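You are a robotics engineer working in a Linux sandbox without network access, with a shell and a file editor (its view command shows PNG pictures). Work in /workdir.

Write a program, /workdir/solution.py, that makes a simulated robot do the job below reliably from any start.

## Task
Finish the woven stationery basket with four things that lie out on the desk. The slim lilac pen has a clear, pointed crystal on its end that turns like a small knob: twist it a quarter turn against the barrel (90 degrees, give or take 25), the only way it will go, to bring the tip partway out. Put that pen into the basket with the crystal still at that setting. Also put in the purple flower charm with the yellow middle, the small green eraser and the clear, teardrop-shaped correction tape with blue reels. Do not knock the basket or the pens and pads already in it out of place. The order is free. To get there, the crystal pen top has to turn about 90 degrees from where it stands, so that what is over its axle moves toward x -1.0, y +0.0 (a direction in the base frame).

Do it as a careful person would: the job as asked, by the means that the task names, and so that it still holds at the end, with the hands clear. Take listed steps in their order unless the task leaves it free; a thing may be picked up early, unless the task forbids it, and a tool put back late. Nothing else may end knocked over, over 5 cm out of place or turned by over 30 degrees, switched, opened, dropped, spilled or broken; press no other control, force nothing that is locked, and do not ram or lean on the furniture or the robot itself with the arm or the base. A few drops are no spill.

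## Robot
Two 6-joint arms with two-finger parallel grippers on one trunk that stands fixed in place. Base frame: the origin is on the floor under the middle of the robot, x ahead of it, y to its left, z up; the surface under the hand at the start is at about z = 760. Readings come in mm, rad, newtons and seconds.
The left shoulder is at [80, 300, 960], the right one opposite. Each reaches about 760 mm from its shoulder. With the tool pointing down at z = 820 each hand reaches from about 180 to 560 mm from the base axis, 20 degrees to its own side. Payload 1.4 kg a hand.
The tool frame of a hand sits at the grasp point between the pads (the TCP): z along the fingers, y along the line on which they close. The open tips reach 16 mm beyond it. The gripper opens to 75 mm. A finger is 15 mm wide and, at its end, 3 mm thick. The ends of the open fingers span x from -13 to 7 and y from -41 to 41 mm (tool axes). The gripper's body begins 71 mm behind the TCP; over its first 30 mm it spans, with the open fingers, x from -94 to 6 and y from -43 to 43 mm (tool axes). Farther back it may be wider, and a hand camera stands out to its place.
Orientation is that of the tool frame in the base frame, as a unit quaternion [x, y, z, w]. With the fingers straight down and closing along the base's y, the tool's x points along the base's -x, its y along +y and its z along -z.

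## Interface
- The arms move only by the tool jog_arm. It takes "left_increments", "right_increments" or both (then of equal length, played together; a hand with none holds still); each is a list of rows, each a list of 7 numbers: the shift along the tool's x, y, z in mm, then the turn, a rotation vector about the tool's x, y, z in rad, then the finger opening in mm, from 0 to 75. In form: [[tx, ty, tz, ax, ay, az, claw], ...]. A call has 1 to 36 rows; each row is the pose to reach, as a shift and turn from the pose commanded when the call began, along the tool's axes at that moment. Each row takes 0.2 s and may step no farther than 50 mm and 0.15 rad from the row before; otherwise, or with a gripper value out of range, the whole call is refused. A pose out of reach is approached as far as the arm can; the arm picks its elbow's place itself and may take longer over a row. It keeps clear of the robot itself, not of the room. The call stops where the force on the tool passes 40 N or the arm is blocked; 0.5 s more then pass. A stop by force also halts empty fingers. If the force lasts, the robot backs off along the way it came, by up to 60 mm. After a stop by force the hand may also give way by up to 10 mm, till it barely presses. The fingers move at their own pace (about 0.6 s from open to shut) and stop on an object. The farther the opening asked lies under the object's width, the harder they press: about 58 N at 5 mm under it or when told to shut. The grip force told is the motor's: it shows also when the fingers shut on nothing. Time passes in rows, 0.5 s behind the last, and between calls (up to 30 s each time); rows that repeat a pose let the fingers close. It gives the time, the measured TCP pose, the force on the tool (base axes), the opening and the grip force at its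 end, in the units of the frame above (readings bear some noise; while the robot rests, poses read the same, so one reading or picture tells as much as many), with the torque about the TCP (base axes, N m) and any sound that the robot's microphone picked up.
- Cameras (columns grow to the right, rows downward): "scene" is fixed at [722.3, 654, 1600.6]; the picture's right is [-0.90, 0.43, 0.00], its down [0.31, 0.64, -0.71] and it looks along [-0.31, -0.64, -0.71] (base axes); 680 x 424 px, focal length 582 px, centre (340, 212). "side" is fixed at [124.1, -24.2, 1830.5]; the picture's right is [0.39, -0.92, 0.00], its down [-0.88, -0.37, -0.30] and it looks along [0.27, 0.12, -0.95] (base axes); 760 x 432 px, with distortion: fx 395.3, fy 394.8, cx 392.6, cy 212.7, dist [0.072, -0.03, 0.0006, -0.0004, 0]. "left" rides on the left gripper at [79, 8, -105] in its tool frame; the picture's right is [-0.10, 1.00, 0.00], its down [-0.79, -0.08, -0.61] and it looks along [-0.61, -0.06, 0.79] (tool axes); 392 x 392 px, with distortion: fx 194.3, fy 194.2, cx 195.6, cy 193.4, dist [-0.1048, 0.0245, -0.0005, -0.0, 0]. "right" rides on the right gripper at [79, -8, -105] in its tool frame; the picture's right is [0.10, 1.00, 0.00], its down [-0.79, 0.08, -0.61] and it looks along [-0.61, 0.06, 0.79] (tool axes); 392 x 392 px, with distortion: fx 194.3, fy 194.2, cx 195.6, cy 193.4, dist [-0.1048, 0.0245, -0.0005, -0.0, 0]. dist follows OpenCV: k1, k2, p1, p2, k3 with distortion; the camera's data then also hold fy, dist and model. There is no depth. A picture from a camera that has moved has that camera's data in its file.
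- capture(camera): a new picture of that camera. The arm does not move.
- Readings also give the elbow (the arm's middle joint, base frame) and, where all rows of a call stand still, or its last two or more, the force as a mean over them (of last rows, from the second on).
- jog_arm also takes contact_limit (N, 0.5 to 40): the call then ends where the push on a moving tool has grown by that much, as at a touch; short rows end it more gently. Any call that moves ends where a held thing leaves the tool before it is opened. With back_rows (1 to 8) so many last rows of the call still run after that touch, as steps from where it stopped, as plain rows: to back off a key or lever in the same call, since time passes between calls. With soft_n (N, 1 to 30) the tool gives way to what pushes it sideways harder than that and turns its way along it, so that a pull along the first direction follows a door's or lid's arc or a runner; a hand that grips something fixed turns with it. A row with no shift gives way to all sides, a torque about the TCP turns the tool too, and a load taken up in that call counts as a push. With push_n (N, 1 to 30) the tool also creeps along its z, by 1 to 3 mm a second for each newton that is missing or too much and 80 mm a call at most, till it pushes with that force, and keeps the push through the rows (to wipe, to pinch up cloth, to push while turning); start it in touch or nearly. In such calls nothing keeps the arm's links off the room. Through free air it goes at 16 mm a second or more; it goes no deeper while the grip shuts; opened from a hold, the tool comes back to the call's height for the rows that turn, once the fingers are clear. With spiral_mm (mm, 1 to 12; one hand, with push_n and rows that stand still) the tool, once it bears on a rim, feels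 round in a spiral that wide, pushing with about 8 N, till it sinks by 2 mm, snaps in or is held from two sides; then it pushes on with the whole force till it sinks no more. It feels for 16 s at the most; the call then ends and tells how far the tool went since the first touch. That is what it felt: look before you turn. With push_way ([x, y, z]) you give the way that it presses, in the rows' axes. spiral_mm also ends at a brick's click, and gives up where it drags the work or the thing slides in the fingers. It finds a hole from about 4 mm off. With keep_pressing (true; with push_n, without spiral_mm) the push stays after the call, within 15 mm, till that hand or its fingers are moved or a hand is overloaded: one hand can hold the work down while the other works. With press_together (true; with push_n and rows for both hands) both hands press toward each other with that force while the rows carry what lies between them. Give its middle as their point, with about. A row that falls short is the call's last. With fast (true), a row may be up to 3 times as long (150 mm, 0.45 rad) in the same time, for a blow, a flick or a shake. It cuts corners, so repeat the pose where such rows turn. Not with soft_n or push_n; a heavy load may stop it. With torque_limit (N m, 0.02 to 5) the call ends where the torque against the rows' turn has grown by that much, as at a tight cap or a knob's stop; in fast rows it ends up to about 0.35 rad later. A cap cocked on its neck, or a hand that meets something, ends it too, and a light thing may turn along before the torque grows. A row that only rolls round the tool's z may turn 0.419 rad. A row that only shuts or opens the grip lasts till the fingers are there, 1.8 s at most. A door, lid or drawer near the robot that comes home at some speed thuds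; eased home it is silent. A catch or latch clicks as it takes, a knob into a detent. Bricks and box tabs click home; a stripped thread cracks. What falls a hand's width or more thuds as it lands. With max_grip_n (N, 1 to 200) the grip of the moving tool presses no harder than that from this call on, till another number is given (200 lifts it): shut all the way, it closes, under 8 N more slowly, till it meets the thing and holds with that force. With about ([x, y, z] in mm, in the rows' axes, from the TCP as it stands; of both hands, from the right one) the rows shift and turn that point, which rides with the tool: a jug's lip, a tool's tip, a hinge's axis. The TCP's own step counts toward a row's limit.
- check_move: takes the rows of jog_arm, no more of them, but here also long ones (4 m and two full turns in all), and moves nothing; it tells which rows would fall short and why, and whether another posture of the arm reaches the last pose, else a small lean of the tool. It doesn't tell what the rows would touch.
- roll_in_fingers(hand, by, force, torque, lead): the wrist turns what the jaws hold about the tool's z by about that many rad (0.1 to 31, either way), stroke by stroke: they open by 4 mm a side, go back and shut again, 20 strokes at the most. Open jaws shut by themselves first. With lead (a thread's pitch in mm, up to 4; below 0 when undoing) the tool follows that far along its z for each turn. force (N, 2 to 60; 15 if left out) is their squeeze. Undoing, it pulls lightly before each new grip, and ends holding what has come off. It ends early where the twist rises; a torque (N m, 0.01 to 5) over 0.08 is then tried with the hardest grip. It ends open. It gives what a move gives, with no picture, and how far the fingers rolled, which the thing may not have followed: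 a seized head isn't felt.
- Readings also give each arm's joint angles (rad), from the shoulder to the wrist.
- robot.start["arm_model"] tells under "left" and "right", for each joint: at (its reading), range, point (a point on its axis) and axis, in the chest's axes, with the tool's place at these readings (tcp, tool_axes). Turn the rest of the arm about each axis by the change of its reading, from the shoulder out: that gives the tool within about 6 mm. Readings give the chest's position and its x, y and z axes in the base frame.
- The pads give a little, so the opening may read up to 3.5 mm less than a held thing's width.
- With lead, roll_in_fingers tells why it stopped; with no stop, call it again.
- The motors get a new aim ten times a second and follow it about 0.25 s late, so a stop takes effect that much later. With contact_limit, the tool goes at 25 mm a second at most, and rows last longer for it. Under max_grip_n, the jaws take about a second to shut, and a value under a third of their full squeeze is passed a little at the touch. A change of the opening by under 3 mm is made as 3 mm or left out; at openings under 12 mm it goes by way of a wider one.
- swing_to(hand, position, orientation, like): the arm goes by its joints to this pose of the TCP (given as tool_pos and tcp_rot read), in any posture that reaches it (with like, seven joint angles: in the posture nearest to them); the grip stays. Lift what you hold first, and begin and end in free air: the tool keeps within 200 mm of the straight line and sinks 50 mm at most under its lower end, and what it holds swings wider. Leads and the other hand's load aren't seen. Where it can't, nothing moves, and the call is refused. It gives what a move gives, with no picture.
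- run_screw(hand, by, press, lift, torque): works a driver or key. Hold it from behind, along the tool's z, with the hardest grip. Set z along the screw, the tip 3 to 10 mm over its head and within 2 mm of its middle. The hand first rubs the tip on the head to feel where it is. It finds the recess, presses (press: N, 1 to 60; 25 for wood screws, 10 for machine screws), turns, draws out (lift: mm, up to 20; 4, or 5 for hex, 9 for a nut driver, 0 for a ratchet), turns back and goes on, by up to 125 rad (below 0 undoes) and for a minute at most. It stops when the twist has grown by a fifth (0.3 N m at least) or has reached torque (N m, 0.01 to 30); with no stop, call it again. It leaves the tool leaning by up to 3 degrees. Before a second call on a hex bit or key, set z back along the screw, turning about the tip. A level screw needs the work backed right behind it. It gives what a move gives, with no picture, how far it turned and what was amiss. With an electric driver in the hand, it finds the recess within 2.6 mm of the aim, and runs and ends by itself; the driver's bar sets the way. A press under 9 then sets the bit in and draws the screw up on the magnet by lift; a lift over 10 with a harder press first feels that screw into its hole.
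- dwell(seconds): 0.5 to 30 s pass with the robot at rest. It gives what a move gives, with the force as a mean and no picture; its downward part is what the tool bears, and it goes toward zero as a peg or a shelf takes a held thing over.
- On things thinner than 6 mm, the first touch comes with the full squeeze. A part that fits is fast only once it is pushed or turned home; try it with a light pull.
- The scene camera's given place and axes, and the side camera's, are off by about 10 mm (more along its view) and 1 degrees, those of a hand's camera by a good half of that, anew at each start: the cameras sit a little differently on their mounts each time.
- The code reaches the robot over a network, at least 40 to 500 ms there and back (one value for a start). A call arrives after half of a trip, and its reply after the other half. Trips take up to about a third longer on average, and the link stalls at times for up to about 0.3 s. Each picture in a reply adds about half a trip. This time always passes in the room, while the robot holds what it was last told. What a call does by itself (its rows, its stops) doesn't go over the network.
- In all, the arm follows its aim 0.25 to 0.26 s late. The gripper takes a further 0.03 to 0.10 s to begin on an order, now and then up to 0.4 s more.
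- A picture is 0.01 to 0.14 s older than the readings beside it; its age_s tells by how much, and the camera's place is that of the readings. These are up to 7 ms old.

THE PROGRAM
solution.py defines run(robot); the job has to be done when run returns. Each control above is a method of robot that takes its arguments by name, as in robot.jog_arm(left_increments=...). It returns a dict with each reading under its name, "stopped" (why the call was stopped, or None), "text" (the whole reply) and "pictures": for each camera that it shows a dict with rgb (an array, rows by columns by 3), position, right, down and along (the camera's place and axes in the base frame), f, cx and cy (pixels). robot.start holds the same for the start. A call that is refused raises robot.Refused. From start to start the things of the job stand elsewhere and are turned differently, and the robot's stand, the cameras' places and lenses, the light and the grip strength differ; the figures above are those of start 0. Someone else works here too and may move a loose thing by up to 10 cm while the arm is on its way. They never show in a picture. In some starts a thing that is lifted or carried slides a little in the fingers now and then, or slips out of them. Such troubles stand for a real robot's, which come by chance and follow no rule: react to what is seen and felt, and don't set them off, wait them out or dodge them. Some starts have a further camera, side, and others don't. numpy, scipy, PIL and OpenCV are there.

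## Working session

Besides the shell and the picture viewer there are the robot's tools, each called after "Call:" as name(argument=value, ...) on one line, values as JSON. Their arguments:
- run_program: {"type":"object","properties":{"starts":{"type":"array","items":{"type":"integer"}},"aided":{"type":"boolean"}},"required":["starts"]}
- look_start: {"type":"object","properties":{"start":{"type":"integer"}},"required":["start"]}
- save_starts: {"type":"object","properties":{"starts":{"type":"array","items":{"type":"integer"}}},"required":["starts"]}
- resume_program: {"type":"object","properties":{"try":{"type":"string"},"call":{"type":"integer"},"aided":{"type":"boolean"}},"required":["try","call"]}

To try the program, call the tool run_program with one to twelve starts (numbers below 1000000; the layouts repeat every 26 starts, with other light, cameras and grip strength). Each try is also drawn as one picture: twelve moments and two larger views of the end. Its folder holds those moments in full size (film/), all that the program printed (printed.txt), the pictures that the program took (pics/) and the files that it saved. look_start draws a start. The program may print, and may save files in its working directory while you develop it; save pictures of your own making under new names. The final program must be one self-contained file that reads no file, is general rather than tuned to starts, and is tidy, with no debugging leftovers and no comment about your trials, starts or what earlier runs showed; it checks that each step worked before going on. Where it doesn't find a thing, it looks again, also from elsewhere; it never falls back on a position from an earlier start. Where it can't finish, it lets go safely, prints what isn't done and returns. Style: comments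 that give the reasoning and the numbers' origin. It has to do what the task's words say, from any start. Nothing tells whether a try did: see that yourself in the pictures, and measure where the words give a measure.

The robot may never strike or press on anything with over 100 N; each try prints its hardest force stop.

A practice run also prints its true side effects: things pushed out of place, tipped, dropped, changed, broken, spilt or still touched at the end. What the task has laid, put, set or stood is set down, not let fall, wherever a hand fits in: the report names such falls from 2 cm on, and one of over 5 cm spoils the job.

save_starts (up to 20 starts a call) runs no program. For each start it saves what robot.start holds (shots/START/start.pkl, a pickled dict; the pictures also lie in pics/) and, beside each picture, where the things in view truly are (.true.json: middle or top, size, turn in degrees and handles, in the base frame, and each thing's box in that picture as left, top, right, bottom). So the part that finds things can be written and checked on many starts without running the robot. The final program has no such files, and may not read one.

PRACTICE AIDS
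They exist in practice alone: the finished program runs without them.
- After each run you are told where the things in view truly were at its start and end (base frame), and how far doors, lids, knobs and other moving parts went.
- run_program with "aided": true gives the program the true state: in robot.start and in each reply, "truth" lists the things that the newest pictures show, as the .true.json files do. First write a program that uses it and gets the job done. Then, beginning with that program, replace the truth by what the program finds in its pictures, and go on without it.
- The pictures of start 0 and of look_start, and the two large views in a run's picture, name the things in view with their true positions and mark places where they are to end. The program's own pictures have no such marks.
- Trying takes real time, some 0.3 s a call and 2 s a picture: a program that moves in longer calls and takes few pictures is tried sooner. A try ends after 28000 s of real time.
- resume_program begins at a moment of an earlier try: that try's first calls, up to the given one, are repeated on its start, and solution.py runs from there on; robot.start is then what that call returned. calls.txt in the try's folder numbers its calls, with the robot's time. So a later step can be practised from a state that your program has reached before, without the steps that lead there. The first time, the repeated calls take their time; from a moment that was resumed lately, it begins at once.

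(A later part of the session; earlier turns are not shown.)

```bash
cd /workdir; sed -n 330,660p solution.py
```

```text
    """
    sheet = np.array([axis, unit(np.cross(axis, near - view.position))])
    corner = near + (-120, -70) @ sheet
    purple = view.sample(corner + np.indices((200, 141)).transpose(1, 2, 0) @ sheet)[..., 0]
    for cells, middle, along, length, width in blobs(purple - np.nanmedian(purple) > 0.13):
        if length > 25 and width < 18 and abs(along[0]) > 0.8:
            along = along * np.sign(along[0])
            end = middle + along * np.percentile(cells @ along, 99)
            yield corner + end @ sheet, along @ sheet


def locate_crystal(views, crystal, axis):
    """A held pen's crystal and axis, from views round that axis, or None.

    `crystal` and `axis` are where they are expected. The clear crystal hardly
    shows, so this goes by the lilac shaft: each view gives a ray to the
    shaft's end and a plane through its length. Other purple things show in
    the background, so the strips that agree in the most views decide.
    """
    near = crystal - (CRYSTAL_AT - LILAC_END) * axis
    strips = [[None] + [(view.position, *strip) for strip in find_shafts(view, near, axis)]
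              for view in views]
    best, found = (0, 0.0), None
    for choice in product(*strips):
        choice = list(filter(None, choice))
        if len(choice) < 2:
            continue
        cameras, ends, directions = np.array(choice).transpose(1, 0, 2)
        rays = unit(ends - cameras)
        across = np.eye(3) - rays[:, :, None] * rays[:, None]
        end = np.linalg.solve(across.sum(0), (across @ cameras[..., None]).sum(0)[:, 0])
        miss = np.linalg.norm(np.cross(rays, end - cameras), axis=1).max()
        along = np.linalg.svd(unit(np.cross(rays, directions)))[2][2]
        along *= np.sign(along @ axis)
        # The limits are what the errors of the readings can account for.
        plausible = miss < 10 and np.linalg.norm(end - near) < 65 and along @ axis > 0.9
        if plausible and (len(choice), -miss) > best:
            best = len(choice), -miss
            found = end + (CRYSTAL_AT - LILAC_END) * along, along
    return found


# ------------------------------------------------------------------ moving

class Arm:
    """One arm with its gripper and camera.

    Moves are planned in joint angles: azimuth, lift, elbow bend, and the
    wrist's pitch, yaw and roll. jog_arm takes steps from the last command, so
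    the command is tracked here as `aim` (where the arm should be) plus `trim`
    (what is added to make up for friction and sag).
    """

    # The ranges of arm_model in these angles. The elbow is kept bent, since in
    # a straight arm the joints' friction reads as a great force and stops it.
    LOW = np.array([-2.0, -1.5, 0.3, -1.296, -1.536, -2.059])
    HIGH = np.array([2.0, 2.0, 2.80, 1.776, 1.536, 2.059])

    def __init__(self, robot, side):
        self.robot, self.side = robot, side
        self.sign = 1 if side == "left" else -1
        model = robot.start["arm_model"][side]
        point, tool = np.array(model["point"]), np.array(model["tool_axes"])
        wrist = point[6] + tool[2] * np.dot(point[5] - point[6], tool[2])
        self.shoulder = np.array([*point[0, :2], point[1, 2]]) + robot.start["chest position"]
        self.offset = np.linalg.norm((point[1] - point[0])[:2])
        self.links = np.linalg.norm(np.diff([*point[[1, 3, 4]], wrist], axis=0), axis=1)
        self.tcp = tool @ (model["tcp"] - wrist)
        self.opening = 75.0
        self.held = None  # the name of what it holds
        self.load = np.zeros((0, 3))  # points from that thing's tail to its head, in the tool frame
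        self.grasp = None  # the tool pose of the latest grasp planned for it
        self.tried = []  # those of its earlier attempts
        self.camera_shift = np.zeros(3)
        self.home = self.stance(0.35 * self.sign, 290, 940, 0)  # out of the other arm's way
        self.read(robot.start)
        self.sync()

    def joints(self, p, R):
        """The joint angles for tool poses."""
        x, z = R[..., 0], R[..., 2]
        wrist = p - R @ self.tcp - self.shoulder
        azimuth = np.arctan2(wrist[..., 1], wrist[..., 0])
        out = np.stack([np.cos(azimuth), np.sin(azimuth), 0 * azimuth], -1)
        yaw = np.arcsin(np.clip(np.sum(z * np.cross(UP, out), -1), -1, 1))
        pitch = np.arctan2(np.sum(z * out, -1), z[..., 2] + 0 * azimuth) % (2 * np.pi)
        x0 = np.cos(pitch)[..., None] * out - np.sin(pitch)[..., None] * UP
        roll = np.arctan2(np.sum(np.cross(x0, x) * z, -1), np.sum(x0 * x, -1))
        a, b, c = self.links
        r = np.hypot(wrist[..., 0], wrist[..., 1]) - self.offset - c * np.sin(pitch)
        h = wrist[..., 2] - c * np.cos(pitch)
        # Out of reach, the bend comes out as 0, which is outside its range.
        bend = np.arccos(np.clip((r * r + h * h - a * a - b * b) / (2 * a * b), -1, 1))
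        lift = np.arctan2(r, h) - np.arctan2(b * np.sin(bend), a + b * np.cos(bend))
        return np.stack([azimuth, lift, bend, pitch - lift - bend, yaw, roll], -1)

    def pose(self, q):
        """The tool poses for joint angles."""
        out = np.stack([np.cos(q[..., 0]), np.sin(q[..., 0]), 0 * q[..., 0]], -1)
        angles = np.cumsum(q[..., 1:4], -1)[..., None]
        along = np.sin(angles) * out[..., None, :] + np.cos(angles) * UP
        wrist = self.shoulder + self.offset * out + self.links @ along
        yaw, roll, side = q[..., 4:5], q[..., 5:6], np.cross(UP, out)
        z = np.cos(yaw) * along[..., 2, :] + np.sin(yaw) * side
        x0 = np.cross(side, along[..., 2, :])
        x = np.cos(roll) * x0 + np.sin(roll) * np.cross(z, x0)
        R = np.stack([x, np.cross(z, x), z], -1)
        return wrist + R @ self.tcp, R

    def slack(self, q):
        """The least angle between a joint and the end of its range."""
        return np.minimum(q - self.LOW, self.HIGH - q).min(-1)

    def bearing(self, p):
        return np.arctan2(p[1] - self.shoulder[1], p[0] - self.shoulder[0])

    def stance(self, azimuth, radius, z, tilt):
        """Joints for a TCP so placed about the shoulder, the fingers leaning outward."""
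        p = np.r_[self.shoulder[:2] + radius * np.array([np.cos(azimuth), np.sin(azimuth)]), z]
        return self.joints(p, Rotation.from_euler("ZY", [azimuth, np.pi - tilt]).as_matrix())

    def read(self, reply):
        self.p = np.array(reply[self.side + "_tool_pos"])
        self.R = Rotation.from_quat(reply[self.side + "_tcp_rot"]).as_matrix()
        self.q = self.joints(self.p, self.R)
        self.width = reply[self.side + "_grip_width"]

    def sync(self):
        """Make the command known again, by commanding the pose that is read."""
        self.aim, self.trim = self.q, np.zeros(6)
        quaternion = Rotation.from_matrix(self.R).as_quat().tolist()
        with suppress(self.robot.Refused):  # the reading is near enough to get away by
            self.read(self.robot.swing_to(hand=self.side, position=self.p.tolist(),
                                          orientation=quaternion))

    def send(self, commands, **options):
        """Play joint angles as rows of jog_arm, and check after each call that all is well."""
        last = self.aim + self.trim
        for rows in np.array_split(commands, int(np.ceil(len(commands) / 30))):
            (p0, R0), (p, R) = self.pose(last), self.pose(rows)
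            increments = np.column_stack([(p - p0) @ R0, Rotation.from_matrix(R0.T @ R).as_rotvec(),
                                          np.full(len(rows), self.opening)]).tolist()
            reply = self.robot.jog_arm(**{self.side + "_increments": increments}, **options)
            self.read(reply)
            if reply["stopped"]:
                raise Trouble(reply["stopped"])
            if self.held and self.width < SHUT:
                raise Trouble(f"the {self.held} has slipped out of the fingers")
            if "out of reach" in reply["text"]:
                raise Trouble(f"the {self.side} arm falls short")
            last = rows[-1]

    def follow(self, path, trim=None, step=25.0):
        """Go through joint angles, `step` mm or a like turn to the row, and come to rest."""
        if self.slack(path[-1]) < 0:
            raise Trouble(f"a pose is out of the {self.side} arm's reach")
        trim = self.trim if trim is None else trim
        path = np.vstack([self.aim, path]) + np.linspace(self.trim, trim, len(path) + 1)
        path[1:] = np.clip(path[1:], self.LOW, self.HIGH)
        p, R = self.pose(path)
        turns = Rotation.from_matrix(R[:-1].transpose(0, 2, 1) @ R[1:]).magnitude()
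        # At 250 mm to the rad, a row turns by 0.1 rad at most of the 0.15 allowed.
        way = np.maximum(np.linalg.norm(np.diff(p, axis=0), axis=1), 250 * turns)
        rows = np.r_[0, np.cumsum(way / step + 1e-9)]
        at = np.r_[np.linspace(0, rows[-1], int(rows[-1]) + 2)[1:], rows[-1]]
        commands = np.column_stack([np.interp(at, rows, angles) for angles in path.T])
        self.send(commands)
        self.aim, self.trim = commands[-1] - trim, trim

    def slide(self, p, R=None, step=15.0):
        """Move the TCP along a straight line."""
        p0, R0 = self.pose(self.aim)
        share = np.linspace(0, 1, 21)[1:, None]
        spin = Rotation.from_matrix(R0.T @ (R0 if R is None else R)).as_rotvec()
        orientations = R0 @ Rotation.from_rotvec(share * spin).as_matrix()
        self.follow(self.joints(p0 + share * (p - p0), orientations), step=step)

    def shift(self, by, step=15.0):
        self.slide(self.pose(self.aim)[0] + by, step=step)

    def settle(self):
        """Add to the command what friction and sag keep the joints short of the aim."""
        for _ in range(3):
            if np.linalg.norm(self.p - self.pose(self.aim)[0]) < 1.5:
                break
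            self.follow(self.aim[None], np.clip(self.trim + 0.8 * (self.aim - self.q), -0.05, 0.05))

    def stay(self, rows, **options):
        self.send(np.array([self.aim + self.trim] * rows), **options)

    def grip(self, opening, squeeze=200.0):
        self.opening = float(np.clip(opening, 0, 75))
        self.stay(6, max_grip_n=squeeze)  # the jaws take about a second

    def release(self, opening):
        self.held, self.load = None, np.zeros((0, 3))
        self.grip(opening)

    def touch_down(self):
        """Creep straight down until the tool bears lightly on something."""
        # In free air a call sinks it by about a 25th of its distance from the shoulder.
        least = np.linalg.norm((self.p - self.shoulder)[:2]) / 40
        for _ in range(6):
            before = self.p[2]
            self.stay(12, push_n=2.0, push_way=(-UP @ self.R).tolist())
            if before - self.p[2] < least:
                break
        self.aim = self.q

    def back_off(self):
        """Draw the fingers straight back, up to 70 mm, as far as the joints allow."""
        p, R = self.pose(self.aim)
        path = self.joints(p - np.outer(range(5, 71, 5), R[:, 2]), R)
        path = path[np.cumprod(self.slack(path) > 0) > 0]
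        if len(path):
            self.follow(path, step=15)

    def hull(self):
        return np.vstack([hand_points(self.width), self.load])

    def picture(self):
        return self.robot.capture(camera=self.side)["pictures"][self.side]

    def look(self):
        return View(self.picture(), self.camera_shift)


# ----------------------------------------------------------------- the job

class Job:
    def __init__(self, robot):
        self.robot = robot
        self.arms = [Arm(robot, "left"), Arm(robot, "right")]
        self.basket = None
        self.misses = []  # where a thing seemed to be, but could not be taken
        self.stowed = set()  # what has last left a hand over the basket
        self.turned = 0.0  # how far the crystal has been turned
        self.troubled = False  # whether the hands have to be freed before the next step

    # -- getting about

    def travel(self, arm, goal):
        """Go to these joint angles, arching so as to pass 35 mm over the basket."""
        arm.sync()
        share, arches = np.linspace(0, 1, 41)[1:, None], np.arange(0, 0.8, 0.05)
        bow = np.sin(np.pi * share) ** 0.7 * LIFT
        paths = arm.aim + share * (goal - arm.aim) + np.multiply.outer(arches, bow)
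        cost = 200 * arches  # a higher arch has to gain 10 mm in all over the one before
        if self.basket:
            cost += np.maximum(35 - self.basket.clearance(*arm.pose(paths), arm.hull()), 0).sum(1)
        arm.follow(paths[cost.argmin()])

    def park(self, arm):
        self.travel(arm, arm.home)

    def above(self, arm, p, R, height):
        """Joints for hovering over a grasp; leaning out for reach, and higher by rim or beam."""
        R = turn(turn(UP, arm.bearing(p)) @ (0, -1, 0), np.radians(range(0, 50, 3))) @ R
        for place in p + np.outer(height + np.arange(0, 70, 15), UP):
            q = arm.joints(place, R)
            fits = (arm.slack(q) > 0.03) & (self.basket.clearance(place, R, arm.hull()) > 15)
            if fits.any():
                return q[fits.argmax()]
        raise Trouble("there is no room above the grasp")

    def rise(self, arm):
        arm.follow(np.linspace(arm.aim, self.above(arm, arm.p, arm.R, 70), 10), step=15)

    # -- looking

    def prepare(self):
        """Find the basket, and each hand camera's true place on its gripper."""
        for arm in self.arms:
            self.park(arm)
        places = [fit_basket(View(self.robot.capture(camera="scene")["pictures"]["scene"]))]
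        for arm in self.arms:
            pictures = [self.robot.start["pictures"][arm.side]]
            for azimuth in (-0.1, -0.45, -0.7):
                self.travel(arm, arm.stance(azimuth * arm.sign, 430, 1000, 0.45))
                pictures.append(arm.picture())
            # In the mean of several pictures the background blurs and the fingers stay sharp.
            mean = View(pictures[-1])
            mean.tints = np.mean([View(picture).tints for picture in pictures], 0)
            arm.camera_shift = fit_fingers(mean, arm.p, arm.R)
            fits = [fit_basket(View(picture, arm.camera_shift)) for picture in pictures[1:]]
            fits = [fit for fit in fits if fit is not None]
            places.append(np.median(fits, 0) if fits else None)
            self.park(arm)
        places = [place for place in places if place is not None]
        if not places:
            raise Trouble("the basket is not to be seen")
        self.basket = Basket(np.mean(places, 0))

    def sweep(self, arms, rings):
        """Views of the desk from rings of (radius, tilt, first azimuth) about each shoulder."""
        for (radius, tilt, first), arm in product(rings, arms):
            for azimuth in first - 0.43 * np.arange(4):
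                self.travel(arm, arm.stance(azimuth * arm.sign, radius, 940, tilt))
                yield arm, arm.look()
            self.park(arm)

    def search(self, name):
        """Sweep the desk until the thing is seen clearly. Returns the best sighting, or None."""
        arms = self.arms if name in ("charm", "eraser") else self.arms[::-1]  # likelier side first
        # A place where the thing could not be taken is in doubt, and for a thing
        # that was let go over the basket a doubtful sighting is not enough.
        best, least = None, 2 * CLEAR if name in self.stowed else np.inf
        for arm, view in self.sweep(arms, ((330, 0.1, 0.45), (220, 0.0, 0.65), (430, 0.3, 0.55))):
            seen = find(view, name, self.basket.middle, arm.p, 330)
            if seen and seen.misfit < LIKELY:
                misses = sum(np.linalg.norm(seen.point - miss) < 40 for miss in self.misses)
                doubt = seen.misfit + CLEAR * misses
                if doubt < least:
                    best, least = seen, doubt
            if least < CLEAR:
                self.park(arm)
                break
        return best

    def left_out(self):
        """The things that are still to be seen on the desk."""
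        names = set()
        for arm, view in self.sweep(self.arms, ((350, 0.15, 0.45),)):
            for name in THINGS:
                seen = find(view, name, self.basket.middle, arm.p, 330)
                if seen and seen.misfit < CLEAR:
                    names.add(name)
        return names

    # -- taking from the desk
```

```bash
cd /workdir; sed -n 660,980p solution.py
```

```text
    def plan_grasp(self, arm, name, seen, kept=()):
        """The cost and the tool pose of the best grasp with this arm, or None."""
        thing = THINGS[name]
        # Leaning about the closing line keeps both tips on the desk. A thing that
        # is taken a little askew lines up with the pads as they shut.
        ways = range(0, 360, 360 // thing.ways)
        way, skew, lean = np.radians(list(product(ways, steps(20, 20), steps(thing.lean, 10)))).T
        R = frame(-UP, seen.axis) @ turn(UP, way + skew) @ turn(np.array([0.0, 1.0, 0.0]), lean)
        p = seen.point + 2 * UP - R @ (0, 0, TIPS - 2)
        places = np.array([p, p + thing.offset * seen.axis])
        slack = np.min([arm.slack(arm.joints(places + z * UP, R)) for z in (-10, 25)], (0, 1))
        crowding = self.basket.crowding(places, R, hand_points(thing.opening)).max(0)

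        def among(poses):
            return sum((np.linalg.norm(p - p0, axis=1) < 40) & (np.abs(R - R0).max((1, 2)) < 0.12)
                       for p0, R0 in poses)

        # Best is upright, square, free, far from the joints' limits and like the hand's
        # present pose. A grasp that has failed here before counts as leaning by 12
        # degrees. A kept one is favoured, so that the hand does not swap from look to look.
        cost = 3 * np.abs(lean) + 4.5 * np.abs(skew) + crowding / 7 + np.maximum(0.5 - slack, 0)
        cost += 0.15 * np.linalg.norm(R - arm.R, axis=(1, 2))
        cost += 0.6 * among(arm.tried) - 1.5 * among(kept)
        cost[slack < 0.04] = np.inf
        best = cost.argmin()
        return (cost[best], p[best], R[best]) if np.isfinite(cost[best]) else None

    def choose_arm(self, name, seen):
        """The arm with the easiest grasp and the shortest reach to the basket."""
        costs = {arm: plan[0] + np.linalg.norm(arm.shoulder - self.basket.middle) / 100
                 for arm in self.arms if (plan := self.plan_grasp(arm, name, seen))}
        if not costs:
            self.misses.append(seen.point)
            raise Trouble(f"the {name} lies where neither hand can take it")
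        return min(costs, key=costs.get)

    def look_near(self, arm, name, expected):
        """A closer sighting, within twice the 10 cm that someone may have moved the thing.

        A glint or a finger can hide a thing, so the camera is rolled about if
        need be and if there is room.
        """
        start = arm.aim
        for roll in (0.0, 0.5, -0.5):
            if roll:
                q = np.clip(start + (0, 0, 0, 0, 0, roll), arm.LOW, arm.HIGH)
                if self.basket.crowding(*arm.pose(q), arm.hull()) > 15:
                    continue
                arm.follow(q[None])
            seen = find(arm.look(), name, self.basket.middle, expected, 200)
            if seen and seen.misfit < LIKELY:
                return seen
        self.misses.append(expected)
        raise Trouble(f"the {name} is not where it was seen")

    def aim_at(self, arm, name, seen):
        """Bring the open fingers just over the thing, looking after every move.

        The arm's readings are off by a centimetre, but camera and fingers are
        off together, so the error shrinks as the fingers close in.
        """
        height, reached = HIGH_HOVER, arm.p
        for _ in range(8):
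            plan = self.plan_grasp(arm, name, seen, [arm.grasp] if height == LOW_HOVER else [])
            if plan is None:
                raise Trouble(f"the {name} is out of the {arm.side} arm's reach")
            p, R = arm.grasp = plan[1:]
            off = np.linalg.norm((reached - p)[:2])
            if height == LOW_HOVER and off < 3:
                return seen, p, R
            height = LOW_HOVER if off < 30 else HIGH_HOVER
            if height == LOW_HOVER:
                # Wide open, the fingers hide the least, but there is not always room for that.
                if self.basket.crowding(p, R, hand_points(75)):
                    arm.grip(THINGS[name].opening)
                arm.slide(p + height * UP, R)
                arm.settle()
            else:
                self.travel(arm, self.above(arm, p, R, height))
            reached = arm.p
            seen = self.look_near(arm, name, seen.point)
        raise Trouble(f"the hand does not come to rest over the {name}")

    def pick(self, arm, name, seen):
        thing = THINGS[name]
        arm.grip(75)
        seen, p, R = self.aim_at(arm, name, seen)
        p = p + thing.offset * seen.axis
        arm.slide(p + LOW_HOVER * UP, R)
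        arm.settle()
        arm.grip(thing.opening)
        arm.touch_down()
        arm.grip(0, thing.squeeze)
        if abs(arm.width - thing.width) > 0.2 * thing.width + 1:
            raise Trouble(f"the fingers did not close properly on the {name}")
        self.stowed.discard(name)
        arm.grasp = p, R
        arm.held = name
        axis = unit(seen.axis @ R * (1, 0, 1))  # as it lies between the pads
        arm.load = np.outer(np.linspace(*thing.ends, 9), axis) + (0, 0, TIPS - 6)
        self.rise(arm)

    def lay(self, arm, p, R):
        """Set the held thing down on the desk."""
        self.travel(arm, self.above(arm, p, R, HIGH_HOVER))
        arm.slide(p + 15 * UP, R)
        arm.touch_down()
        arm.release(THINGS[arm.held].opening)
        self.rise(arm)

    # -- turning the crystal

    def present(self, holder):
        """Hold the pen up, crystal toward the other hand. Returns crystal, axis, holder's z."""
        # Steep and leaning to the other side, it leaves both wrists far from
        # their limits, and the open desk lies under it and behind it in the views.
        axis = Rotation.from_euler("ZY", [-105 * holder.sign, 27], degrees=True).apply(UP)
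        crystal = np.array([self.basket.middle[0] - 360, 30.0 * holder.sign, 940.0])
        fingers = unit(axis * axis[2] - UP)
        facing = np.sign(holder.load[-1, 0])  # +1 with the crystal on the camera's side
        depth = TIPS - 4  # the pen's axis was 4 mm over the desk when the tips touched it
        tcp = crystal - (CRYSTAL_AT - PEN_GRIP) * axis - depth * fingers
        self.travel(holder, holder.joints(tcp, frame(fingers, facing * axis)))
        holder.settle()
        # The pen may have slid. The end on the camera's side tells where it is held.
        strips = find_shafts(holder.look(), holder.p + holder.R @ (65, 0, depth), holder.R[:, 0])
        ends = [(end - holder.p) @ holder.R for end, _ in strips]
        reach = max((x for x, y, _ in ends if abs(y) < 20), default=None)
        if reach is None:
            raise Trouble("the pen does not show in the hand")
        grip = LILAC_END - reach if facing > 0 else reach
        if not 20 < grip < BARREL_END - 15:  # a pad is 15 mm wide
            raise Trouble("the pen is not held by its barrel")
        return crystal + (PEN_GRIP - grip) * axis, axis, fingers

    def twist(self, holder):
        """Turn the crystal with the other hand by what is missing of the quarter turn."""
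        twister = self.arms[holder is self.arms[0]]
        crystal, axis, fingers = self.present(holder)

        def rolled(roll):
            return frame(-axis, turn(-axis, roll) @ fingers)

        # The pen is located by the twisting hand's own camera, rolled round it. The
        # two arms' errors can add up to 40 mm, so the first round keeps well aside:
        # seen end-on, the shaft would hide behind the crystal.
        twister.grip(75)
        self.travel(twister, twister.joints(crystal + 90 * axis, rolled(0)))
        for aside, standoff, rolls in ((50, 55, (-66, -22, 22, 66)), (0, 12, (70, 0, -70))):
            views = []
            for roll in np.radians(rolls):
                twister.slide(crystal + rolled(roll) @ (aside, 0, -standoff), rolled(roll))
                twister.settle()
                views.append(twister.look())
            found = locate_crystal(views, crystal, axis)
            if found is None:
                raise Trouble("the crystal cannot be made out")
            crystal, axis = found

        def clasp(roll):
            """The tool pose with the middle of the pads on the crystal."""
            return crystal + rolled(roll) @ (3, 0, 0), rolled(roll)

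        # The six-sided crystal lay on a flat, so there are flats 30 degrees round.
        first = np.radians(30)
        twister.slide(*clasp(first))
        twister.settle()
        twister.grip(25)
        twister.grip(0, 20)
        # The crystal turns anticlockwise seen from its point; 4 degrees go into play.
        angle = QUARTER_TURN - self.turned + np.radians(4)
        for roll in np.linspace(first, first - angle, 5)[1:]:
            if not 8.5 < twister.width < 17:  # the crystal is 13 to 16 across, the shaft 8
                raise Trouble("the fingers do not have the crystal")
            before = twister.R
            try:
                twister.slide(*clasp(roll), step=10)
            finally:
                self.turned += Rotation.from_matrix(twister.R @ before.T).as_rotvec() @ axis
        twister.grip(50)
        twister.shift(70 * axis)
        self.park(twister)

    # -- setting down in the basket

    def plan_drop(self, arm):
        """The joints for the lowest release over the contents, and its spot in the basket."""
        name, load = arm.held, arm.load
        hull = np.vstack([hand_points(THINGS[name].width + 12), load])
        # The basket is near the end of the reach, so the fingers lean outward. Rolled
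        # by about a quarter turn, the hand has its narrow side toward the rim.
        rolls = [side * roll for side in (1, -1) for roll in range(62, 111, 4)]
        angles = np.radians(list(product((-25, -12, 0, 12, 25), range(115, 161, 4), rolls)))
        angles[:, 0] += arm.bearing(self.basket.middle)
        R = Rotation.from_euler("ZYZ", angles).as_matrix()
        if name == "pen":
            # A rub on the crystal's half would turn it, so the tip is to touch first.
            R = R[(R @ unit(load[-1] - load[0]))[:, 2] > np.sin(np.radians(5))]
        swept = np.vstack([load, load + (0, 0, SLIDE)])
        best = None
        for dx, dy in product(range(-70, 11, 10), range(-60, 61, 15)):
            p = self.basket.middle + (dx, dy, 0) - R @ load.mean(0)
            p[:, 2] -= self.basket.clearance(p, R, hull)
            q = arm.joints(p, R)
            height = (p + R @ load.mean(0))[:, 2] - CONTENTS_Z
            cost = height + 0.04 * np.hypot(dx + 25, dy - 20)  # the middle of the free space
            cost[arm.slack(q) < 0.08] = np.inf
            if name == "pen":  # that half is also to stay 20 mm over all that lies there
                cost += np.maximum(20 - self.basket.clearance(p, R, load[len(load) // 2:]), 0)
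            # Neither as it is held nor when it has slid off is it to reach the trinkets.
            lands = (p - self.basket.middle)[:, None] + swept @ R.transpose(0, 2, 1)
            for place, reach in TRINKETS:
                distance = np.linalg.norm(lands[..., :2] - place, axis=-1).min(1)
                cost += np.maximum(reach - distance, 0)
            i = cost.argmin()
            if best is None or cost[i] < best[0]:
                best = cost[i], q[i], (dx, dy)
        return best[1:]

    def place(self, arm):
        """Lower the held thing until it or the hand touches, and let go."""
        name = arm.held
        # A hand that stops high has met something, and tries another spot. If that
        # happens again, it is more likely the stretched arm that reads too high.
        for leeway in (18, 28, 38):
            q, spot = self.plan_drop(arm)
            self.travel(arm, q + 0.15 * LIFT)
            arm.settle()
            if name == "pen":
                # Should its upper half meet something all the same, the pen pivots in
                # the slackest grip before the crystal can be turned.
                arm.follow(np.linspace(arm.aim, q + 0.06 * LIFT, 10))
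                arm.grip(0, 1)
            arm.follow(np.linspace(arm.aim, q + 0.02 * LIFT, 10), step=12)
            arm.touch_down()
            if arm.p[2] < max(arm.pose(q)[0][2], CONTENTS_Z + 27) + leeway:
                break
            arm.grip(0, THINGS[name].squeeze)
            arm.follow(np.linspace(arm.aim, q + 0.15 * LIFT, 10))
            self.basket.heaps.append((spot, 25, 12))
        else:
            raise Trouble(f"the {name} does not get down into the basket")
        arm.sync()
        arm.release(arm.width + 12)
        self.stowed.add(name)
        self.basket.heaps.append(((arm.p + SLIDE * arm.R[:, 2] - self.basket.middle)[:2], 40, 12))
        # The shoulder lags by up to 0.03 rad. It goes first, or the hand would drag at the rim.
        arm.follow((arm.aim + 0.03 * LIFT)[None])
        arm.shift(-35 * arm.R[:, 2] + 15 * UP, step=8)
        arm.follow(np.linspace(arm.aim, arm.aim + 0.13 * LIFT, 10))
        self.park(arm)

    # -- the whole

    def recover(self):
        """Free both hands and park them; the empty one first, as it may be at the crystal."""
        for arm in sorted(self.arms, key=lambda arm: arm.held is not None):
            arm.sync()
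            if arm.held and arm.width > SHUT:
                self.lay(arm, *arm.grasp)
            elif np.abs(arm.q - arm.home).max() > 0.1:
                if arm.held and np.linalg.norm((arm.p - self.basket.middle)[:2]) < FOOT_RADIUS:
                    self.stowed.add(arm.held)
                arm.release(arm.width + 20)
                arm.back_off()
            self.park(arm)
        self.troubled = False

    def attempt(self, step, *arguments):
        """Do a step, and again after each trouble. Returns its result, or None."""
        for _ in range(ATTEMPTS):
            try:
                if self.troubled:
                    self.recover()
                return step(*arguments)
            except (Trouble, self.robot.Refused) as trouble:
                print(f"Trouble: {trouble}.")
                self.troubled = True

    def stow(self, name):
        """Bring one thing from the desk into the basket."""
        seen = self.search(name)
        if seen is None:
            if name in self.stowed:
                return
            raise Trouble(f"the {name} is not to be seen on the desk")
        arm = self.choose_arm(name, seen)
        try:
            self.pick(arm, name, seen)
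            if name == "pen" and self.turned < QUARTER_TURN - TURN_SLACK:
                self.twist(arm)
            self.place(arm)
        finally:
            if arm.grasp:
                arm.tried.append(arm.grasp)


def run(robot):
    job = Job(robot)
    job.attempt(job.prepare)
    if job.basket is None:
        print("Nothing is done: the basket was not found.")
        return
    # A last sweep of the desk checks the whole; what still lies there gets a second round.
    to_do = set(THINGS)
    for _ in range(2):
        for name in THINGS:
            if name in to_do:
                job.attempt(job.stow, name)
        to_do = (job.attempt(job.left_out) or set()) | (set(THINGS) - job.stowed)
        if not to_do:
            break
    job.attempt(job.recover)
    for name in sorted(to_do):
        print(f"Not done: the {name} is not in the basket.")
    if abs(job.turned - QUARTER_TURN) > TURN_SLACK:
        print("Not done: the crystal is not at a quarter turn.")
```

```bash
cd /workdir; ls runs/039_start143 runs/039_start143/film; cat runs/039_start143/printed.txt; ls runs/039_start143/pics | wc -l; wc runs/039_start143/calls.txt; ls runs | tail -30
```

```text
runs/039_start143:
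calls.txt
film
film.png
pics
printed.txt
solution.py

runs/039_start143/film:
00_0s.png
01_38s.png
02_76s.png
03_114s.png
04_164s.png
05_228s.png
06_284s.png
07_390s.png
08_537s.png
09_667s.png
10_784s.png
11_882s.png
Trouble: stopped in row 6 (right hand): the held thing left the tool; the commanded pose is now the measured one.
Trouble: the charm is not where it was seen.
Trouble: the charm is not where it was seen.
Trouble: there is no room above the grasp.
254
  603  2412 12034 runs/039_start143/calls.txt
034_start117
035_start121
036_start1
036_start22
036_start8
037_start128
037_start129
037_start130
037_start131
037_start132
037_start133
037_start134
037_start135
037_start136
037_start137
037_start138
037_start139
038_start133
039_start140
039_start141
039_start142
039_start143
039_start144
039_start145
039_start146
039_start147
039_start148
039_start149
039_start150
039_start151
```

View /workdir/runs/039_start143/film.png

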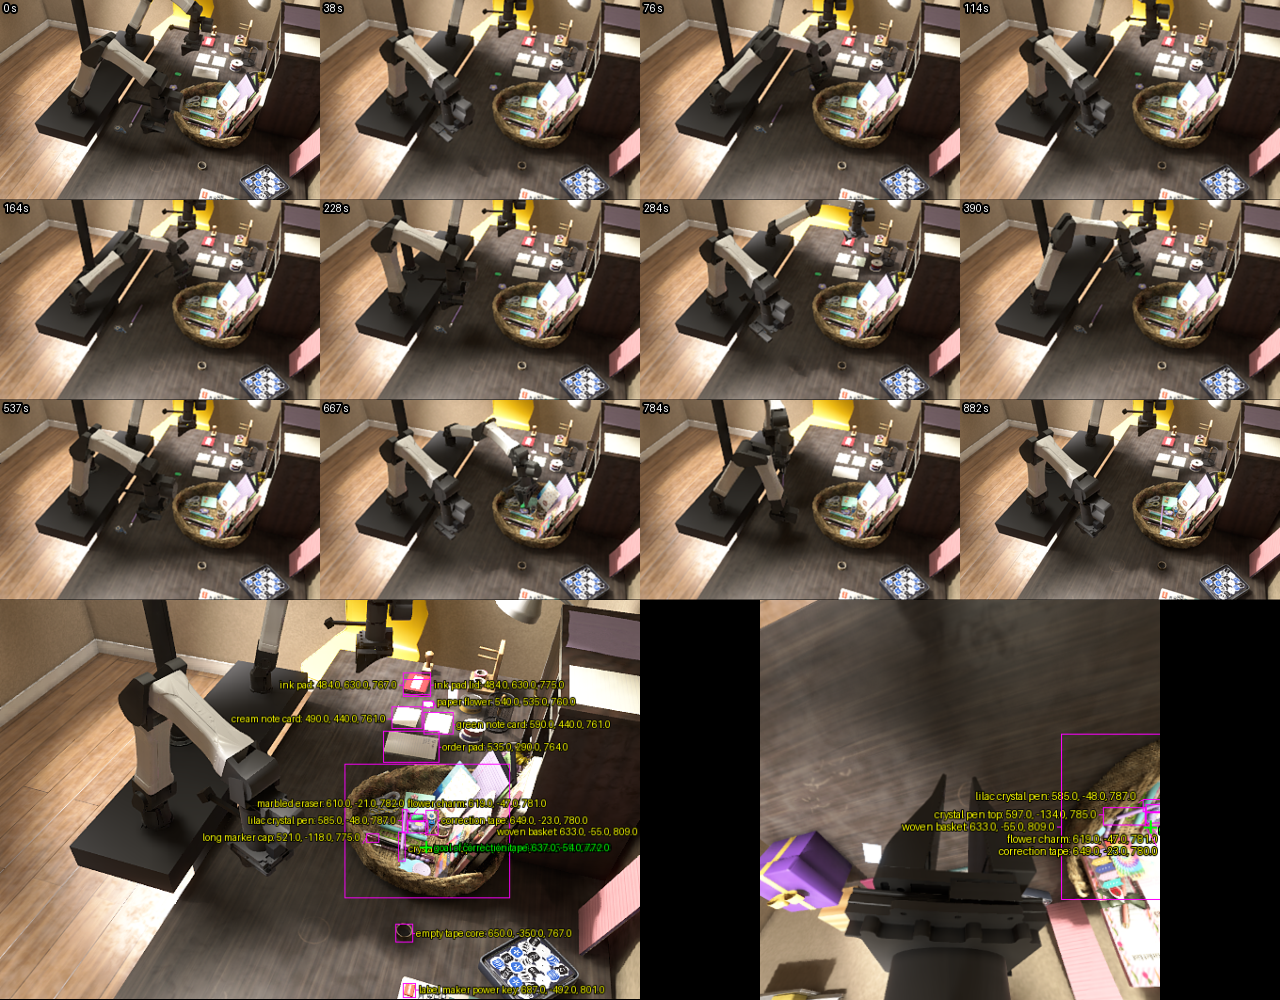

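```bash
cd /workdir; awk '{printf "%s | ", $0} NR%6==0{print ""}' runs/039_start143/calls.txt | sed -n 1,75p; ls runs/039_start143/pics | grep png | tr '\n' ' '; cat dev/t54.py; cat dev/t50.py
```

```text
1 0.8 s swing_to | 2 1.6 s swing_to | 3 2.3 s swing_to | 4 4.3 s jog_arm | 5 5.1 s swing_to | 6 7.0 s jog_arm | 
7 7.1 s capture | 8 8.2 s swing_to | 9 10.8 s jog_arm | 10 10.9 s capture | 11 11.7 s swing_to | 12 13.9 s jog_arm | 
13 13.9 s capture | 14 14.8 s swing_to | 15 16.5 s jog_arm | 16 16.6 s capture | 17 18.5 s swing_to | 18 22.6 s jog_arm | 
19 23.4 s swing_to | 20 26.0 s jog_arm | 21 26.0 s capture | 22 26.9 s swing_to | 23 29.0 s jog_arm | 24 29.1 s capture | 
25 29.9 s swing_to | 26 31.7 s jog_arm | 27 31.8 s capture | 28 33.7 s swing_to | 29 37.9 s jog_arm | 30 38.6 s swing_to | 
31 39.8 s jog_arm | 32 39.9 s capture | 33 40.9 s swing_to | 34 42.9 s jog_arm | 35 42.9 s capture | 36 44.0 s swing_to | 
37 45.8 s jog_arm | 38 47.8 s jog_arm | 39 48.6 s swing_to | 40 52.4 s jog_arm | 41 56.0 s jog_arm | 42 56.0 s capture | 
43 58.0 s jog_arm | 44 59.0 s jog_arm | 45 60.0 s jog_arm | 46 60.0 s capture | 47 61.8 s jog_arm | 48 61.8 s capture | 
49 66.0 s jog_arm | 50 70.0 s jog_arm | 51 70.9 s jog_arm | 52 71.9 s jog_arm | 53 72.0 s capture | 54 74.2 s jog_arm | 
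55 75.5 s jog_arm | 56 76.5 s jog_arm | 57 77.5 s jog_arm | 58 78.4 s jog_arm | 59 78.5 s capture | 60 79.7 s jog_arm | 
61 80.7 s jog_arm | 62 81.6 s jog_arm | 63 82.6 s jog_arm | 64 84.4 s jog_arm | 65 87.3 s jog_arm | 66 91.1 s jog_arm | 
67 94.6 s jog_arm | 68 95.3 s swing_to | 69 96.1 s swing_to | 70 97.1 s jog_arm | 71 97.8 s swing_to | 72 99.8 s jog_arm | 
73 101.6 s jog_arm | 74 102.4 s swing_to | 75 107.5 s jog_arm | 76 108.3 s swing_to | 77 109.7 s jog_arm | 78 109.8 s capture | 
79 110.8 s swing_to | 80 112.8 s jog_arm | 81 112.8 s capture | 82 113.9 s swing_to | 83 115.7 s jog_arm | 84 118.1 s jog_arm | 
85 119.0 s swing_to | 86 123.0 s jog_arm | 87 126.9 s jog_arm | 88 127.0 s capture | 89 129.0 s jog_arm | 90 129.9 s jog_arm | 
91 130.9 s jog_arm | 92 131.0 s capture | 93 133.1 s jog_arm | 94 138.7 s jog_arm | 95 144.3 s jog_arm | 96 145.2 s jog_arm | 
97 146.4 s jog_arm | 98 147.4 s jog_arm | 99 147.4 s capture | 100 150.3 s jog_arm | 101 151.2 s jog_arm | 102 152.2 s jog_arm | 
103 153.2 s jog_arm | 104 153.2 s capture | 105 155.3 s jog_arm | 106 155.4 s capture | 107 158.5 s jog_arm | 108 158.6 s capture | 
109 159.5 s swing_to | 110 160.2 s swing_to | 111 161.2 s jog_arm | 112 162.0 s swing_to | 113 163.9 s jog_arm | 114 165.7 s jog_arm | 
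115 166.5 s swing_to | 116 172.3 s jog_arm | 117 173.0 s swing_to | 118 174.6 s jog_arm | 119 174.7 s capture | 120 175.7 s swing_to | 
121 177.7 s jog_arm | 122 177.8 s capture | 123 178.8 s swing_to | 124 180.8 s jog_arm | 125 180.8 s capture | 126 181.9 s swing_to | 
127 183.8 s jog_arm | 128 183.9 s capture | 129 185.0 s swing_to | 130 188.8 s jog_arm | 131 189.6 s swing_to | 132 190.7 s jog_arm | 
133 190.8 s capture | 134 191.8 s swing_to | 135 193.8 s jog_arm | 136 193.8 s capture | 137 194.9 s swing_to | 138 196.8 s jog_arm | 
139 196.9 s capture | 140 197.9 s swing_to | 141 199.9 s jog_arm | 142 199.9 s capture | 143 200.9 s swing_to | 144 204.7 s jog_arm | 
145 205.4 s swing_to | 146 207.2 s jog_arm | 147 207.3 s capture | 148 208.3 s swing_to | 149 210.1 s jog_arm | 150 210.1 s capture | 
151 211.2 s swing_to | 152 212.9 s jog_arm | 153 213.0 s capture | 154 214.0 s swing_to | 155 215.8 s jog_arm | 156 215.9 s capture | 
157 216.9 s swing_to | 158 220.0 s jog_arm | 159 220.8 s swing_to | 160 222.6 s jog_arm | 161 222.7 s capture | 162 223.7 s swing_to | 
163 225.4 s jog_arm | 164 225.5 s capture | 165 226.5 s swing_to | 166 228.3 s jog_arm | 167 228.3 s capture | 168 229.4 s swing_to | 
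169 231.2 s jog_arm | 170 231.2 s capture | 171 232.4 s swing_to | 172 235.3 s jog_arm | 173 236.1 s swing_to | 174 238.3 s jog_arm | 
175 238.4 s capture | 176 239.4 s swing_to | 177 241.8 s jog_arm | 178 241.9 s capture | 179 242.9 s swing_to | 180 245.3 s jog_arm | 
181 245.4 s capture | 182 246.4 s swing_to | 183 248.8 s jog_arm | 184 248.8 s capture | 185 249.9 s swing_to | 186 254.1 s jog_arm | 
187 254.8 s swing_to | 188 257.0 s jog_arm | 189 257.1 s capture | 190 258.1 s swing_to | 191 260.5 s jog_arm | 192 260.6 s capture | 
193 261.5 s swing_to | 194 263.9 s jog_arm | 195 264.0 s capture | 196 265.0 s swing_to | 197 267.4 s jog_arm | 198 267.4 s capture | 
199 268.4 s swing_to | 200 272.6 s jog_arm | 201 274.5 s jog_arm | 202 275.3 s swing_to | 203 279.9 s jog_arm | 204 280.0 s capture | 
205 281.2 s jog_arm | 206 281.3 s capture | 207 283.6 s jog_arm | 208 283.6 s capture | 209 284.5 s swing_to | 210 286.3 s jog_arm | 
211 287.5 s jog_arm | 212 288.2 s swing_to | 213 291.8 s jog_arm | 214 292.6 s swing_to | 215 293.4 s swing_to | 216 294.3 s jog_arm | 
217 295.1 s swing_to | 218 296.3 s jog_arm | 219 296.4 s capture | 220 297.4 s swing_to | 221 299.4 s jog_arm | 222 299.4 s capture | 
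223 300.4 s swing_to | 224 302.4 s jog_arm | 225 302.5 s capture | 226 303.5 s swing_to | 227 305.4 s jog_arm | 228 305.5 s capture | 
229 306.5 s swing_to | 230 310.3 s jog_arm | 231 311.1 s swing_to | 232 312.4 s jog_arm | 233 312.5 s capture | 234 313.5 s swing_to | 
235 315.5 s jog_arm | 236 315.5 s capture | 237 316.5 s swing_to | 238 318.5 s jog_arm | 239 318.6 s capture | 240 319.6 s swing_to | 
241 321.6 s jog_arm | 242 321.6 s capture | 243 322.6 s swing_to | 244 326.4 s jog_arm | 245 327.2 s swing_to | 246 328.9 s jog_arm | 
247 329.0 s capture | 248 330.1 s swing_to | 249 331.8 s jog_arm | 250 331.9 s capture | 251 332.9 s swing_to | 252 334.7 s jog_arm | 
253 334.8 s capture | 254 335.8 s swing_to | 255 337.5 s jog_arm | 256 337.6 s capture | 257 338.6 s swing_to | 258 341.6 s jog_arm | 
259 342.4 s swing_to | 260 344.1 s jog_arm | 261 344.2 s capture | 262 345.2 s swing_to | 263 347.0 s jog_arm | 264 347.1 s capture | 
265 348.1 s swing_to | 266 349.9 s jog_arm | 267 350.0 s capture | 268 350.9 s swing_to | 269 352.7 s jog_arm | 270 352.8 s capture | 
271 353.8 s swing_to | 272 356.8 s jog_arm | 273 357.5 s swing_to | 274 359.7 s jog_arm | 275 359.8 s capture | 276 360.8 s swing_to | 
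277 363.2 s jog_arm | 278 363.3 s capture | 279 364.3 s swing_to | 280 366.6 s jog_arm | 281 366.7 s capture | 282 367.8 s swing_to | 
283 370.1 s jog_arm | 284 370.2 s capture | 285 371.2 s swing_to | 286 375.4 s jog_arm | 287 376.1 s swing_to | 288 378.3 s jog_arm | 
289 378.4 s capture | 290 379.4 s swing_to | 291 381.8 s jog_arm | 292 381.8 s capture | 293 382.8 s swing_to | 294 385.2 s jog_arm | 
295 385.2 s capture | 296 386.2 s swing_to | 297 388.6 s jog_arm | 298 388.7 s capture | 299 389.6 s swing_to | 300 393.8 s jog_arm | 
301 395.8 s jog_arm | 302 396.6 s swing_to | 303 400.0 s jog_arm | 304 400.1 s capture | 305 402.0 s jog_arm | 306 403.0 s jog_arm | 
307 404.0 s jog_arm | 308 404.0 s capture | 309 406.2 s jog_arm | 310 407.1 s jog_arm | 311 407.2 s capture | 312 408.3 s jog_arm | 
313 410.1 s jog_arm | 314 413.1 s jog_arm | 315 416.0 s jog_arm | 316 419.0 s jog_arm | 317 420.8 s jog_arm | 318 423.5 s swing_to | 
319 429.1 s jog_arm | 320 430.0 s jog_arm | 321 432.2 s jog_arm | 322 435.1 s jog_arm | 323 435.9 s swing_to | 324 437.9 s jog_arm | 
325 438.9 s jog_arm | 326 441.0 s jog_arm | 327 442.6 s jog_arm | 328 443.4 s swing_to | 329 448.6 s jog_arm | 330 449.3 s swing_to | 
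331 450.5 s jog_arm | 332 450.6 s capture | 333 451.7 s swing_to | 334 453.7 s jog_arm | 335 453.7 s capture | 336 454.9 s swing_to | 
337 456.9 s jog_arm | 338 457.0 s capture | 339 458.0 s swing_to | 340 460.0 s jog_arm | 341 460.1 s capture | 342 461.1 s swing_to | 
343 464.9 s jog_arm | 344 465.7 s swing_to | 345 466.9 s jog_arm | 346 466.9 s capture | 347 468.0 s swing_to | 348 470.0 s jog_arm | 
349 470.0 s capture | 350 471.1 s swing_to | 351 473.1 s jog_arm | 352 473.1 s capture | 353 474.3 s swing_to | 354 476.3 s jog_arm | 
355 476.3 s capture | 356 477.4 s swing_to | 357 481.2 s jog_arm | 358 482.0 s swing_to | 359 483.8 s jog_arm | 360 483.9 s capture | 
361 484.9 s swing_to | 362 486.7 s jog_arm | 363 488.5 s jog_arm | 364 489.3 s swing_to | 365 491.7 s jog_arm | 366 491.8 s capture | 
367 493.7 s jog_arm | 368 494.7 s jog_arm | 369 494.8 s capture | 370 495.9 s jog_arm | 371 497.9 s jog_arm | 372 500.9 s jog_arm | 
373 503.8 s jog_arm | 374 506.8 s jog_arm | 375 509.8 s jog_arm | 376 510.5 s swing_to | 377 511.3 s swing_to | 378 512.3 s jog_arm | 
379 513.1 s swing_to | 380 513.8 s swing_to | 381 516.2 s jog_arm | 382 518.0 s jog_arm | 383 521.0 s jog_arm | 384 523.9 s jog_arm | 
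385 525.9 s jog_arm | 386 527.7 s jog_arm | 387 528.5 s swing_to | 388 531.0 s jog_arm | 389 531.8 s swing_to | 390 533.2 s jog_arm | 
391 533.2 s capture | 392 534.3 s swing_to | 393 536.3 s jog_arm | 394 536.4 s capture | 395 537.5 s swing_to | 396 539.4 s jog_arm | 
397 539.5 s capture | 398 540.6 s swing_to | 399 542.5 s jog_arm | 400 542.6 s capture | 401 543.6 s swing_to | 402 547.4 s jog_arm | 
403 548.2 s swing_to | 404 549.5 s jog_arm | 405 549.6 s capture | 406 550.6 s swing_to | 407 552.6 s jog_arm | 408 552.7 s capture | 
409 553.7 s swing_to | 410 555.7 s jog_arm | 411 555.8 s capture | 412 556.8 s swing_to | 413 558.8 s jog_arm | 414 558.8 s capture | 
415 559.8 s swing_to | 416 563.6 s jog_arm | 417 564.4 s swing_to | 418 566.2 s jog_arm | 419 566.2 s capture | 420 567.3 s swing_to | 
421 569.0 s jog_arm | 422 571.0 s jog_arm | 423 571.8 s swing_to | 424 574.2 s jog_arm | 425 574.3 s capture | 426 576.2 s jog_arm | 
427 577.2 s jog_arm | 428 577.3 s capture | 429 578.4 s jog_arm | 430 580.3 s jog_arm | 431 583.3 s jog_arm | 432 586.3 s jog_arm | 
433 589.4 s jog_arm | 434 591.2 s jog_arm | 435 594.1 s swing_to | 436 599.0 s jog_arm | 437 600.0 s jog_arm | 438 601.0 s jog_arm | 
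439 603.1 s jog_arm | 440 606.1 s jog_arm | 441 606.9 s swing_to | 442 608.9 s jog_arm | 443 609.8 s jog_arm | 444 612.0 s jog_arm | 
445 613.6 s jog_arm | 446 614.4 s swing_to | 447 619.3 s jog_arm | 448 620.1 s swing_to | 449 621.3 s jog_arm | 450 621.4 s capture | 
000_left.png 000_right.png 000_scene.png 000_side.png 008_scene.png 011_left.png 015_left.png 018_left.png 024_right.png 028_right.png 031_right.png 037_left.png 041_left.png 050_right.png 054_right.png 057_right.png 063_right.png 070_right.png 094_left.png 097_left.png 106_right.png 111_right.png 120_right.png 125_right.png 128_right.png 130_right.png 143_left.png 146_left.png 149_left.png 153_left.png 158_right.png 162_right.png 165_right.png 168_right.png 174_left.png 177_left.png 180_left.png 184_left.png 189_right.png 192_right.png 196_right.png 199_right.png 204_left.png 208_left.png 211_left.png 214_left.png 220_right.png 223_right.png 226_right.png 229_right.png 236_left.png 238_left.png 241_left.png 252_left.png 256_left.png 259_left.png 262_left.png 267_right.png 271_right.png 274_right.png 277_right.png 282_left.png 285_left.png 289_left.png 292_left.png 297_right.png 300_right.png 303_right.png 307_right.png 312_left.png 315_left.png 318_left.png 322_left.png 327_right.png 330_right.png 333_right.png 336_right.png 343_left.png 347_left.png 350_left.png 373_right.png 376_right.png 379_right.png 383_right.png 388_left.png 391_left.png 394_left.png 397_left.png 402_right.png 409_right.png 412_right.png 435_right.png 438_right.png 442_right.png 445_right.png 450_left.png 453_left.png 456_left.png 459_left.png 465_right.png 471_right.png 474_right.png 497_left.png 503_left.png 507_left.png 510_left.png 514_left.png 539_right.png 542_right.png 548_right.png 551_right.png 564_right.png 570_left.png 574_left.png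 577_left.png 580_left.png 583_left.png 586_left.png 590_left.png 625_left.png 628_left.png 631_left.png 634_left.png 639_right.png 642_right.png 645_right.png 649_right.png from t50 import *
def pic(d,f):
    p=json.load(open(d+f+'.json'));p={k:np.array(v) if isinstance(v,list) else v for k,v in p.items()}
    p['rgb']=cv2.imread(d+f+'.png')[...,::-1].copy();return p
for run,n in (('031_start117',13),('031_start121',17)):
    d=f'/workdir/runs/{run}/pics/';job,T=mkjob(n);arm=job.arms[1]
    fs=sorted(os.path.basename(f)[:-4] for f in glob.glob(d+'*right.png'))[4:22]
    for f in fs:
        p=pic(d,f);s=find(View(p),'tape',job.basket.middle,np.array(p['position']),330)
        if s and s.misfit<.3:
            pl=job.plan_grasp(arm,'tape',s)
            print(run,f,round(s.misfit,2),s.point.round(),s.axis.round(2),pl and round(pl[0],2))
import sys; sys.path.insert(0,'/workdir'); sys.path.insert(0,'/workdir/dev')
from common import *
import solution as S
from solution import *
class Fake:
    Refused=ValueError
    def __init__(s,st): s.start=st
    def swing_to(s,**k): return s.start
def truth(T,name):
    if name=='pen':
        c=np.array(T['lilac crystal pen']['centre']);ax=S.unit((np.array(T['crystal pen top']['centre'])-c)*(1,1,0));pt=c+17*ax
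    elif name=='tape':
        pt=np.array(T['correction tape supply reel']['centre']);ax=S.unit((np.array(T['correction tape takeup reel']['centre'])-pt)*(1,1,0))
    else:
        t=T['marbled eraser' if name=='eraser' else 'flower charm'];pt=np.array(t['centre']);a=np.radians(t['yaw']+90);ax=np.array([np.cos(a),np.sin(a),0])
    pt=pt.astype(float);pt[2]=760
    return pt,ax
def mkjob(n):
    st,T=load(n)
    job=S.Job(Fake(st)); b=np.array(T['woven basket']['centre'],float);b[2]=828;job.basket=S.Basket(b)
    return job,T
if __name__=='__main__':
  for n,pt,ax in ((13,(226,-363,760),(15,-11,0)),(17,(580,-250,760),(-17,6,0))):
    job,T=mkjob(n);arm=job.arms[1];thing=THINGS['tape'];seen=Sighting(0,np.array(pt,float),unit(np.array(ax,float)))
    hull=hand_points(thing.opening)
    print(n,'shoulder',arm.shoulder,'dist',np.linalg.norm((seen.point-arm.shoulder)[:2]),'basket',np.linalg.norm((seen.point-job.basket.middle)[:2]))
    for way,lean in product(range(2),np.radians(steps(60,10))):
        x=turn(UP,np.pi*way)@seen.axis
        R=frame(-UP,x)@turn(np.array([0,1.,0]),lean);p=seen.point+2*UP-R@(0,0,TIPS-2)
        q=arm.joints(p+np.array([-10*UP,25*UP]),R)
        pts=p+hull@R.T;cl=pts[:,2]-job.basket.ground(pts)
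        print(way,round(np.degrees(lean)),'slack',arm.slack(q).round(2),np.degrees(q[1]).round(),'clear',round(cl.min()),hull[cl.argmin()].round())
```

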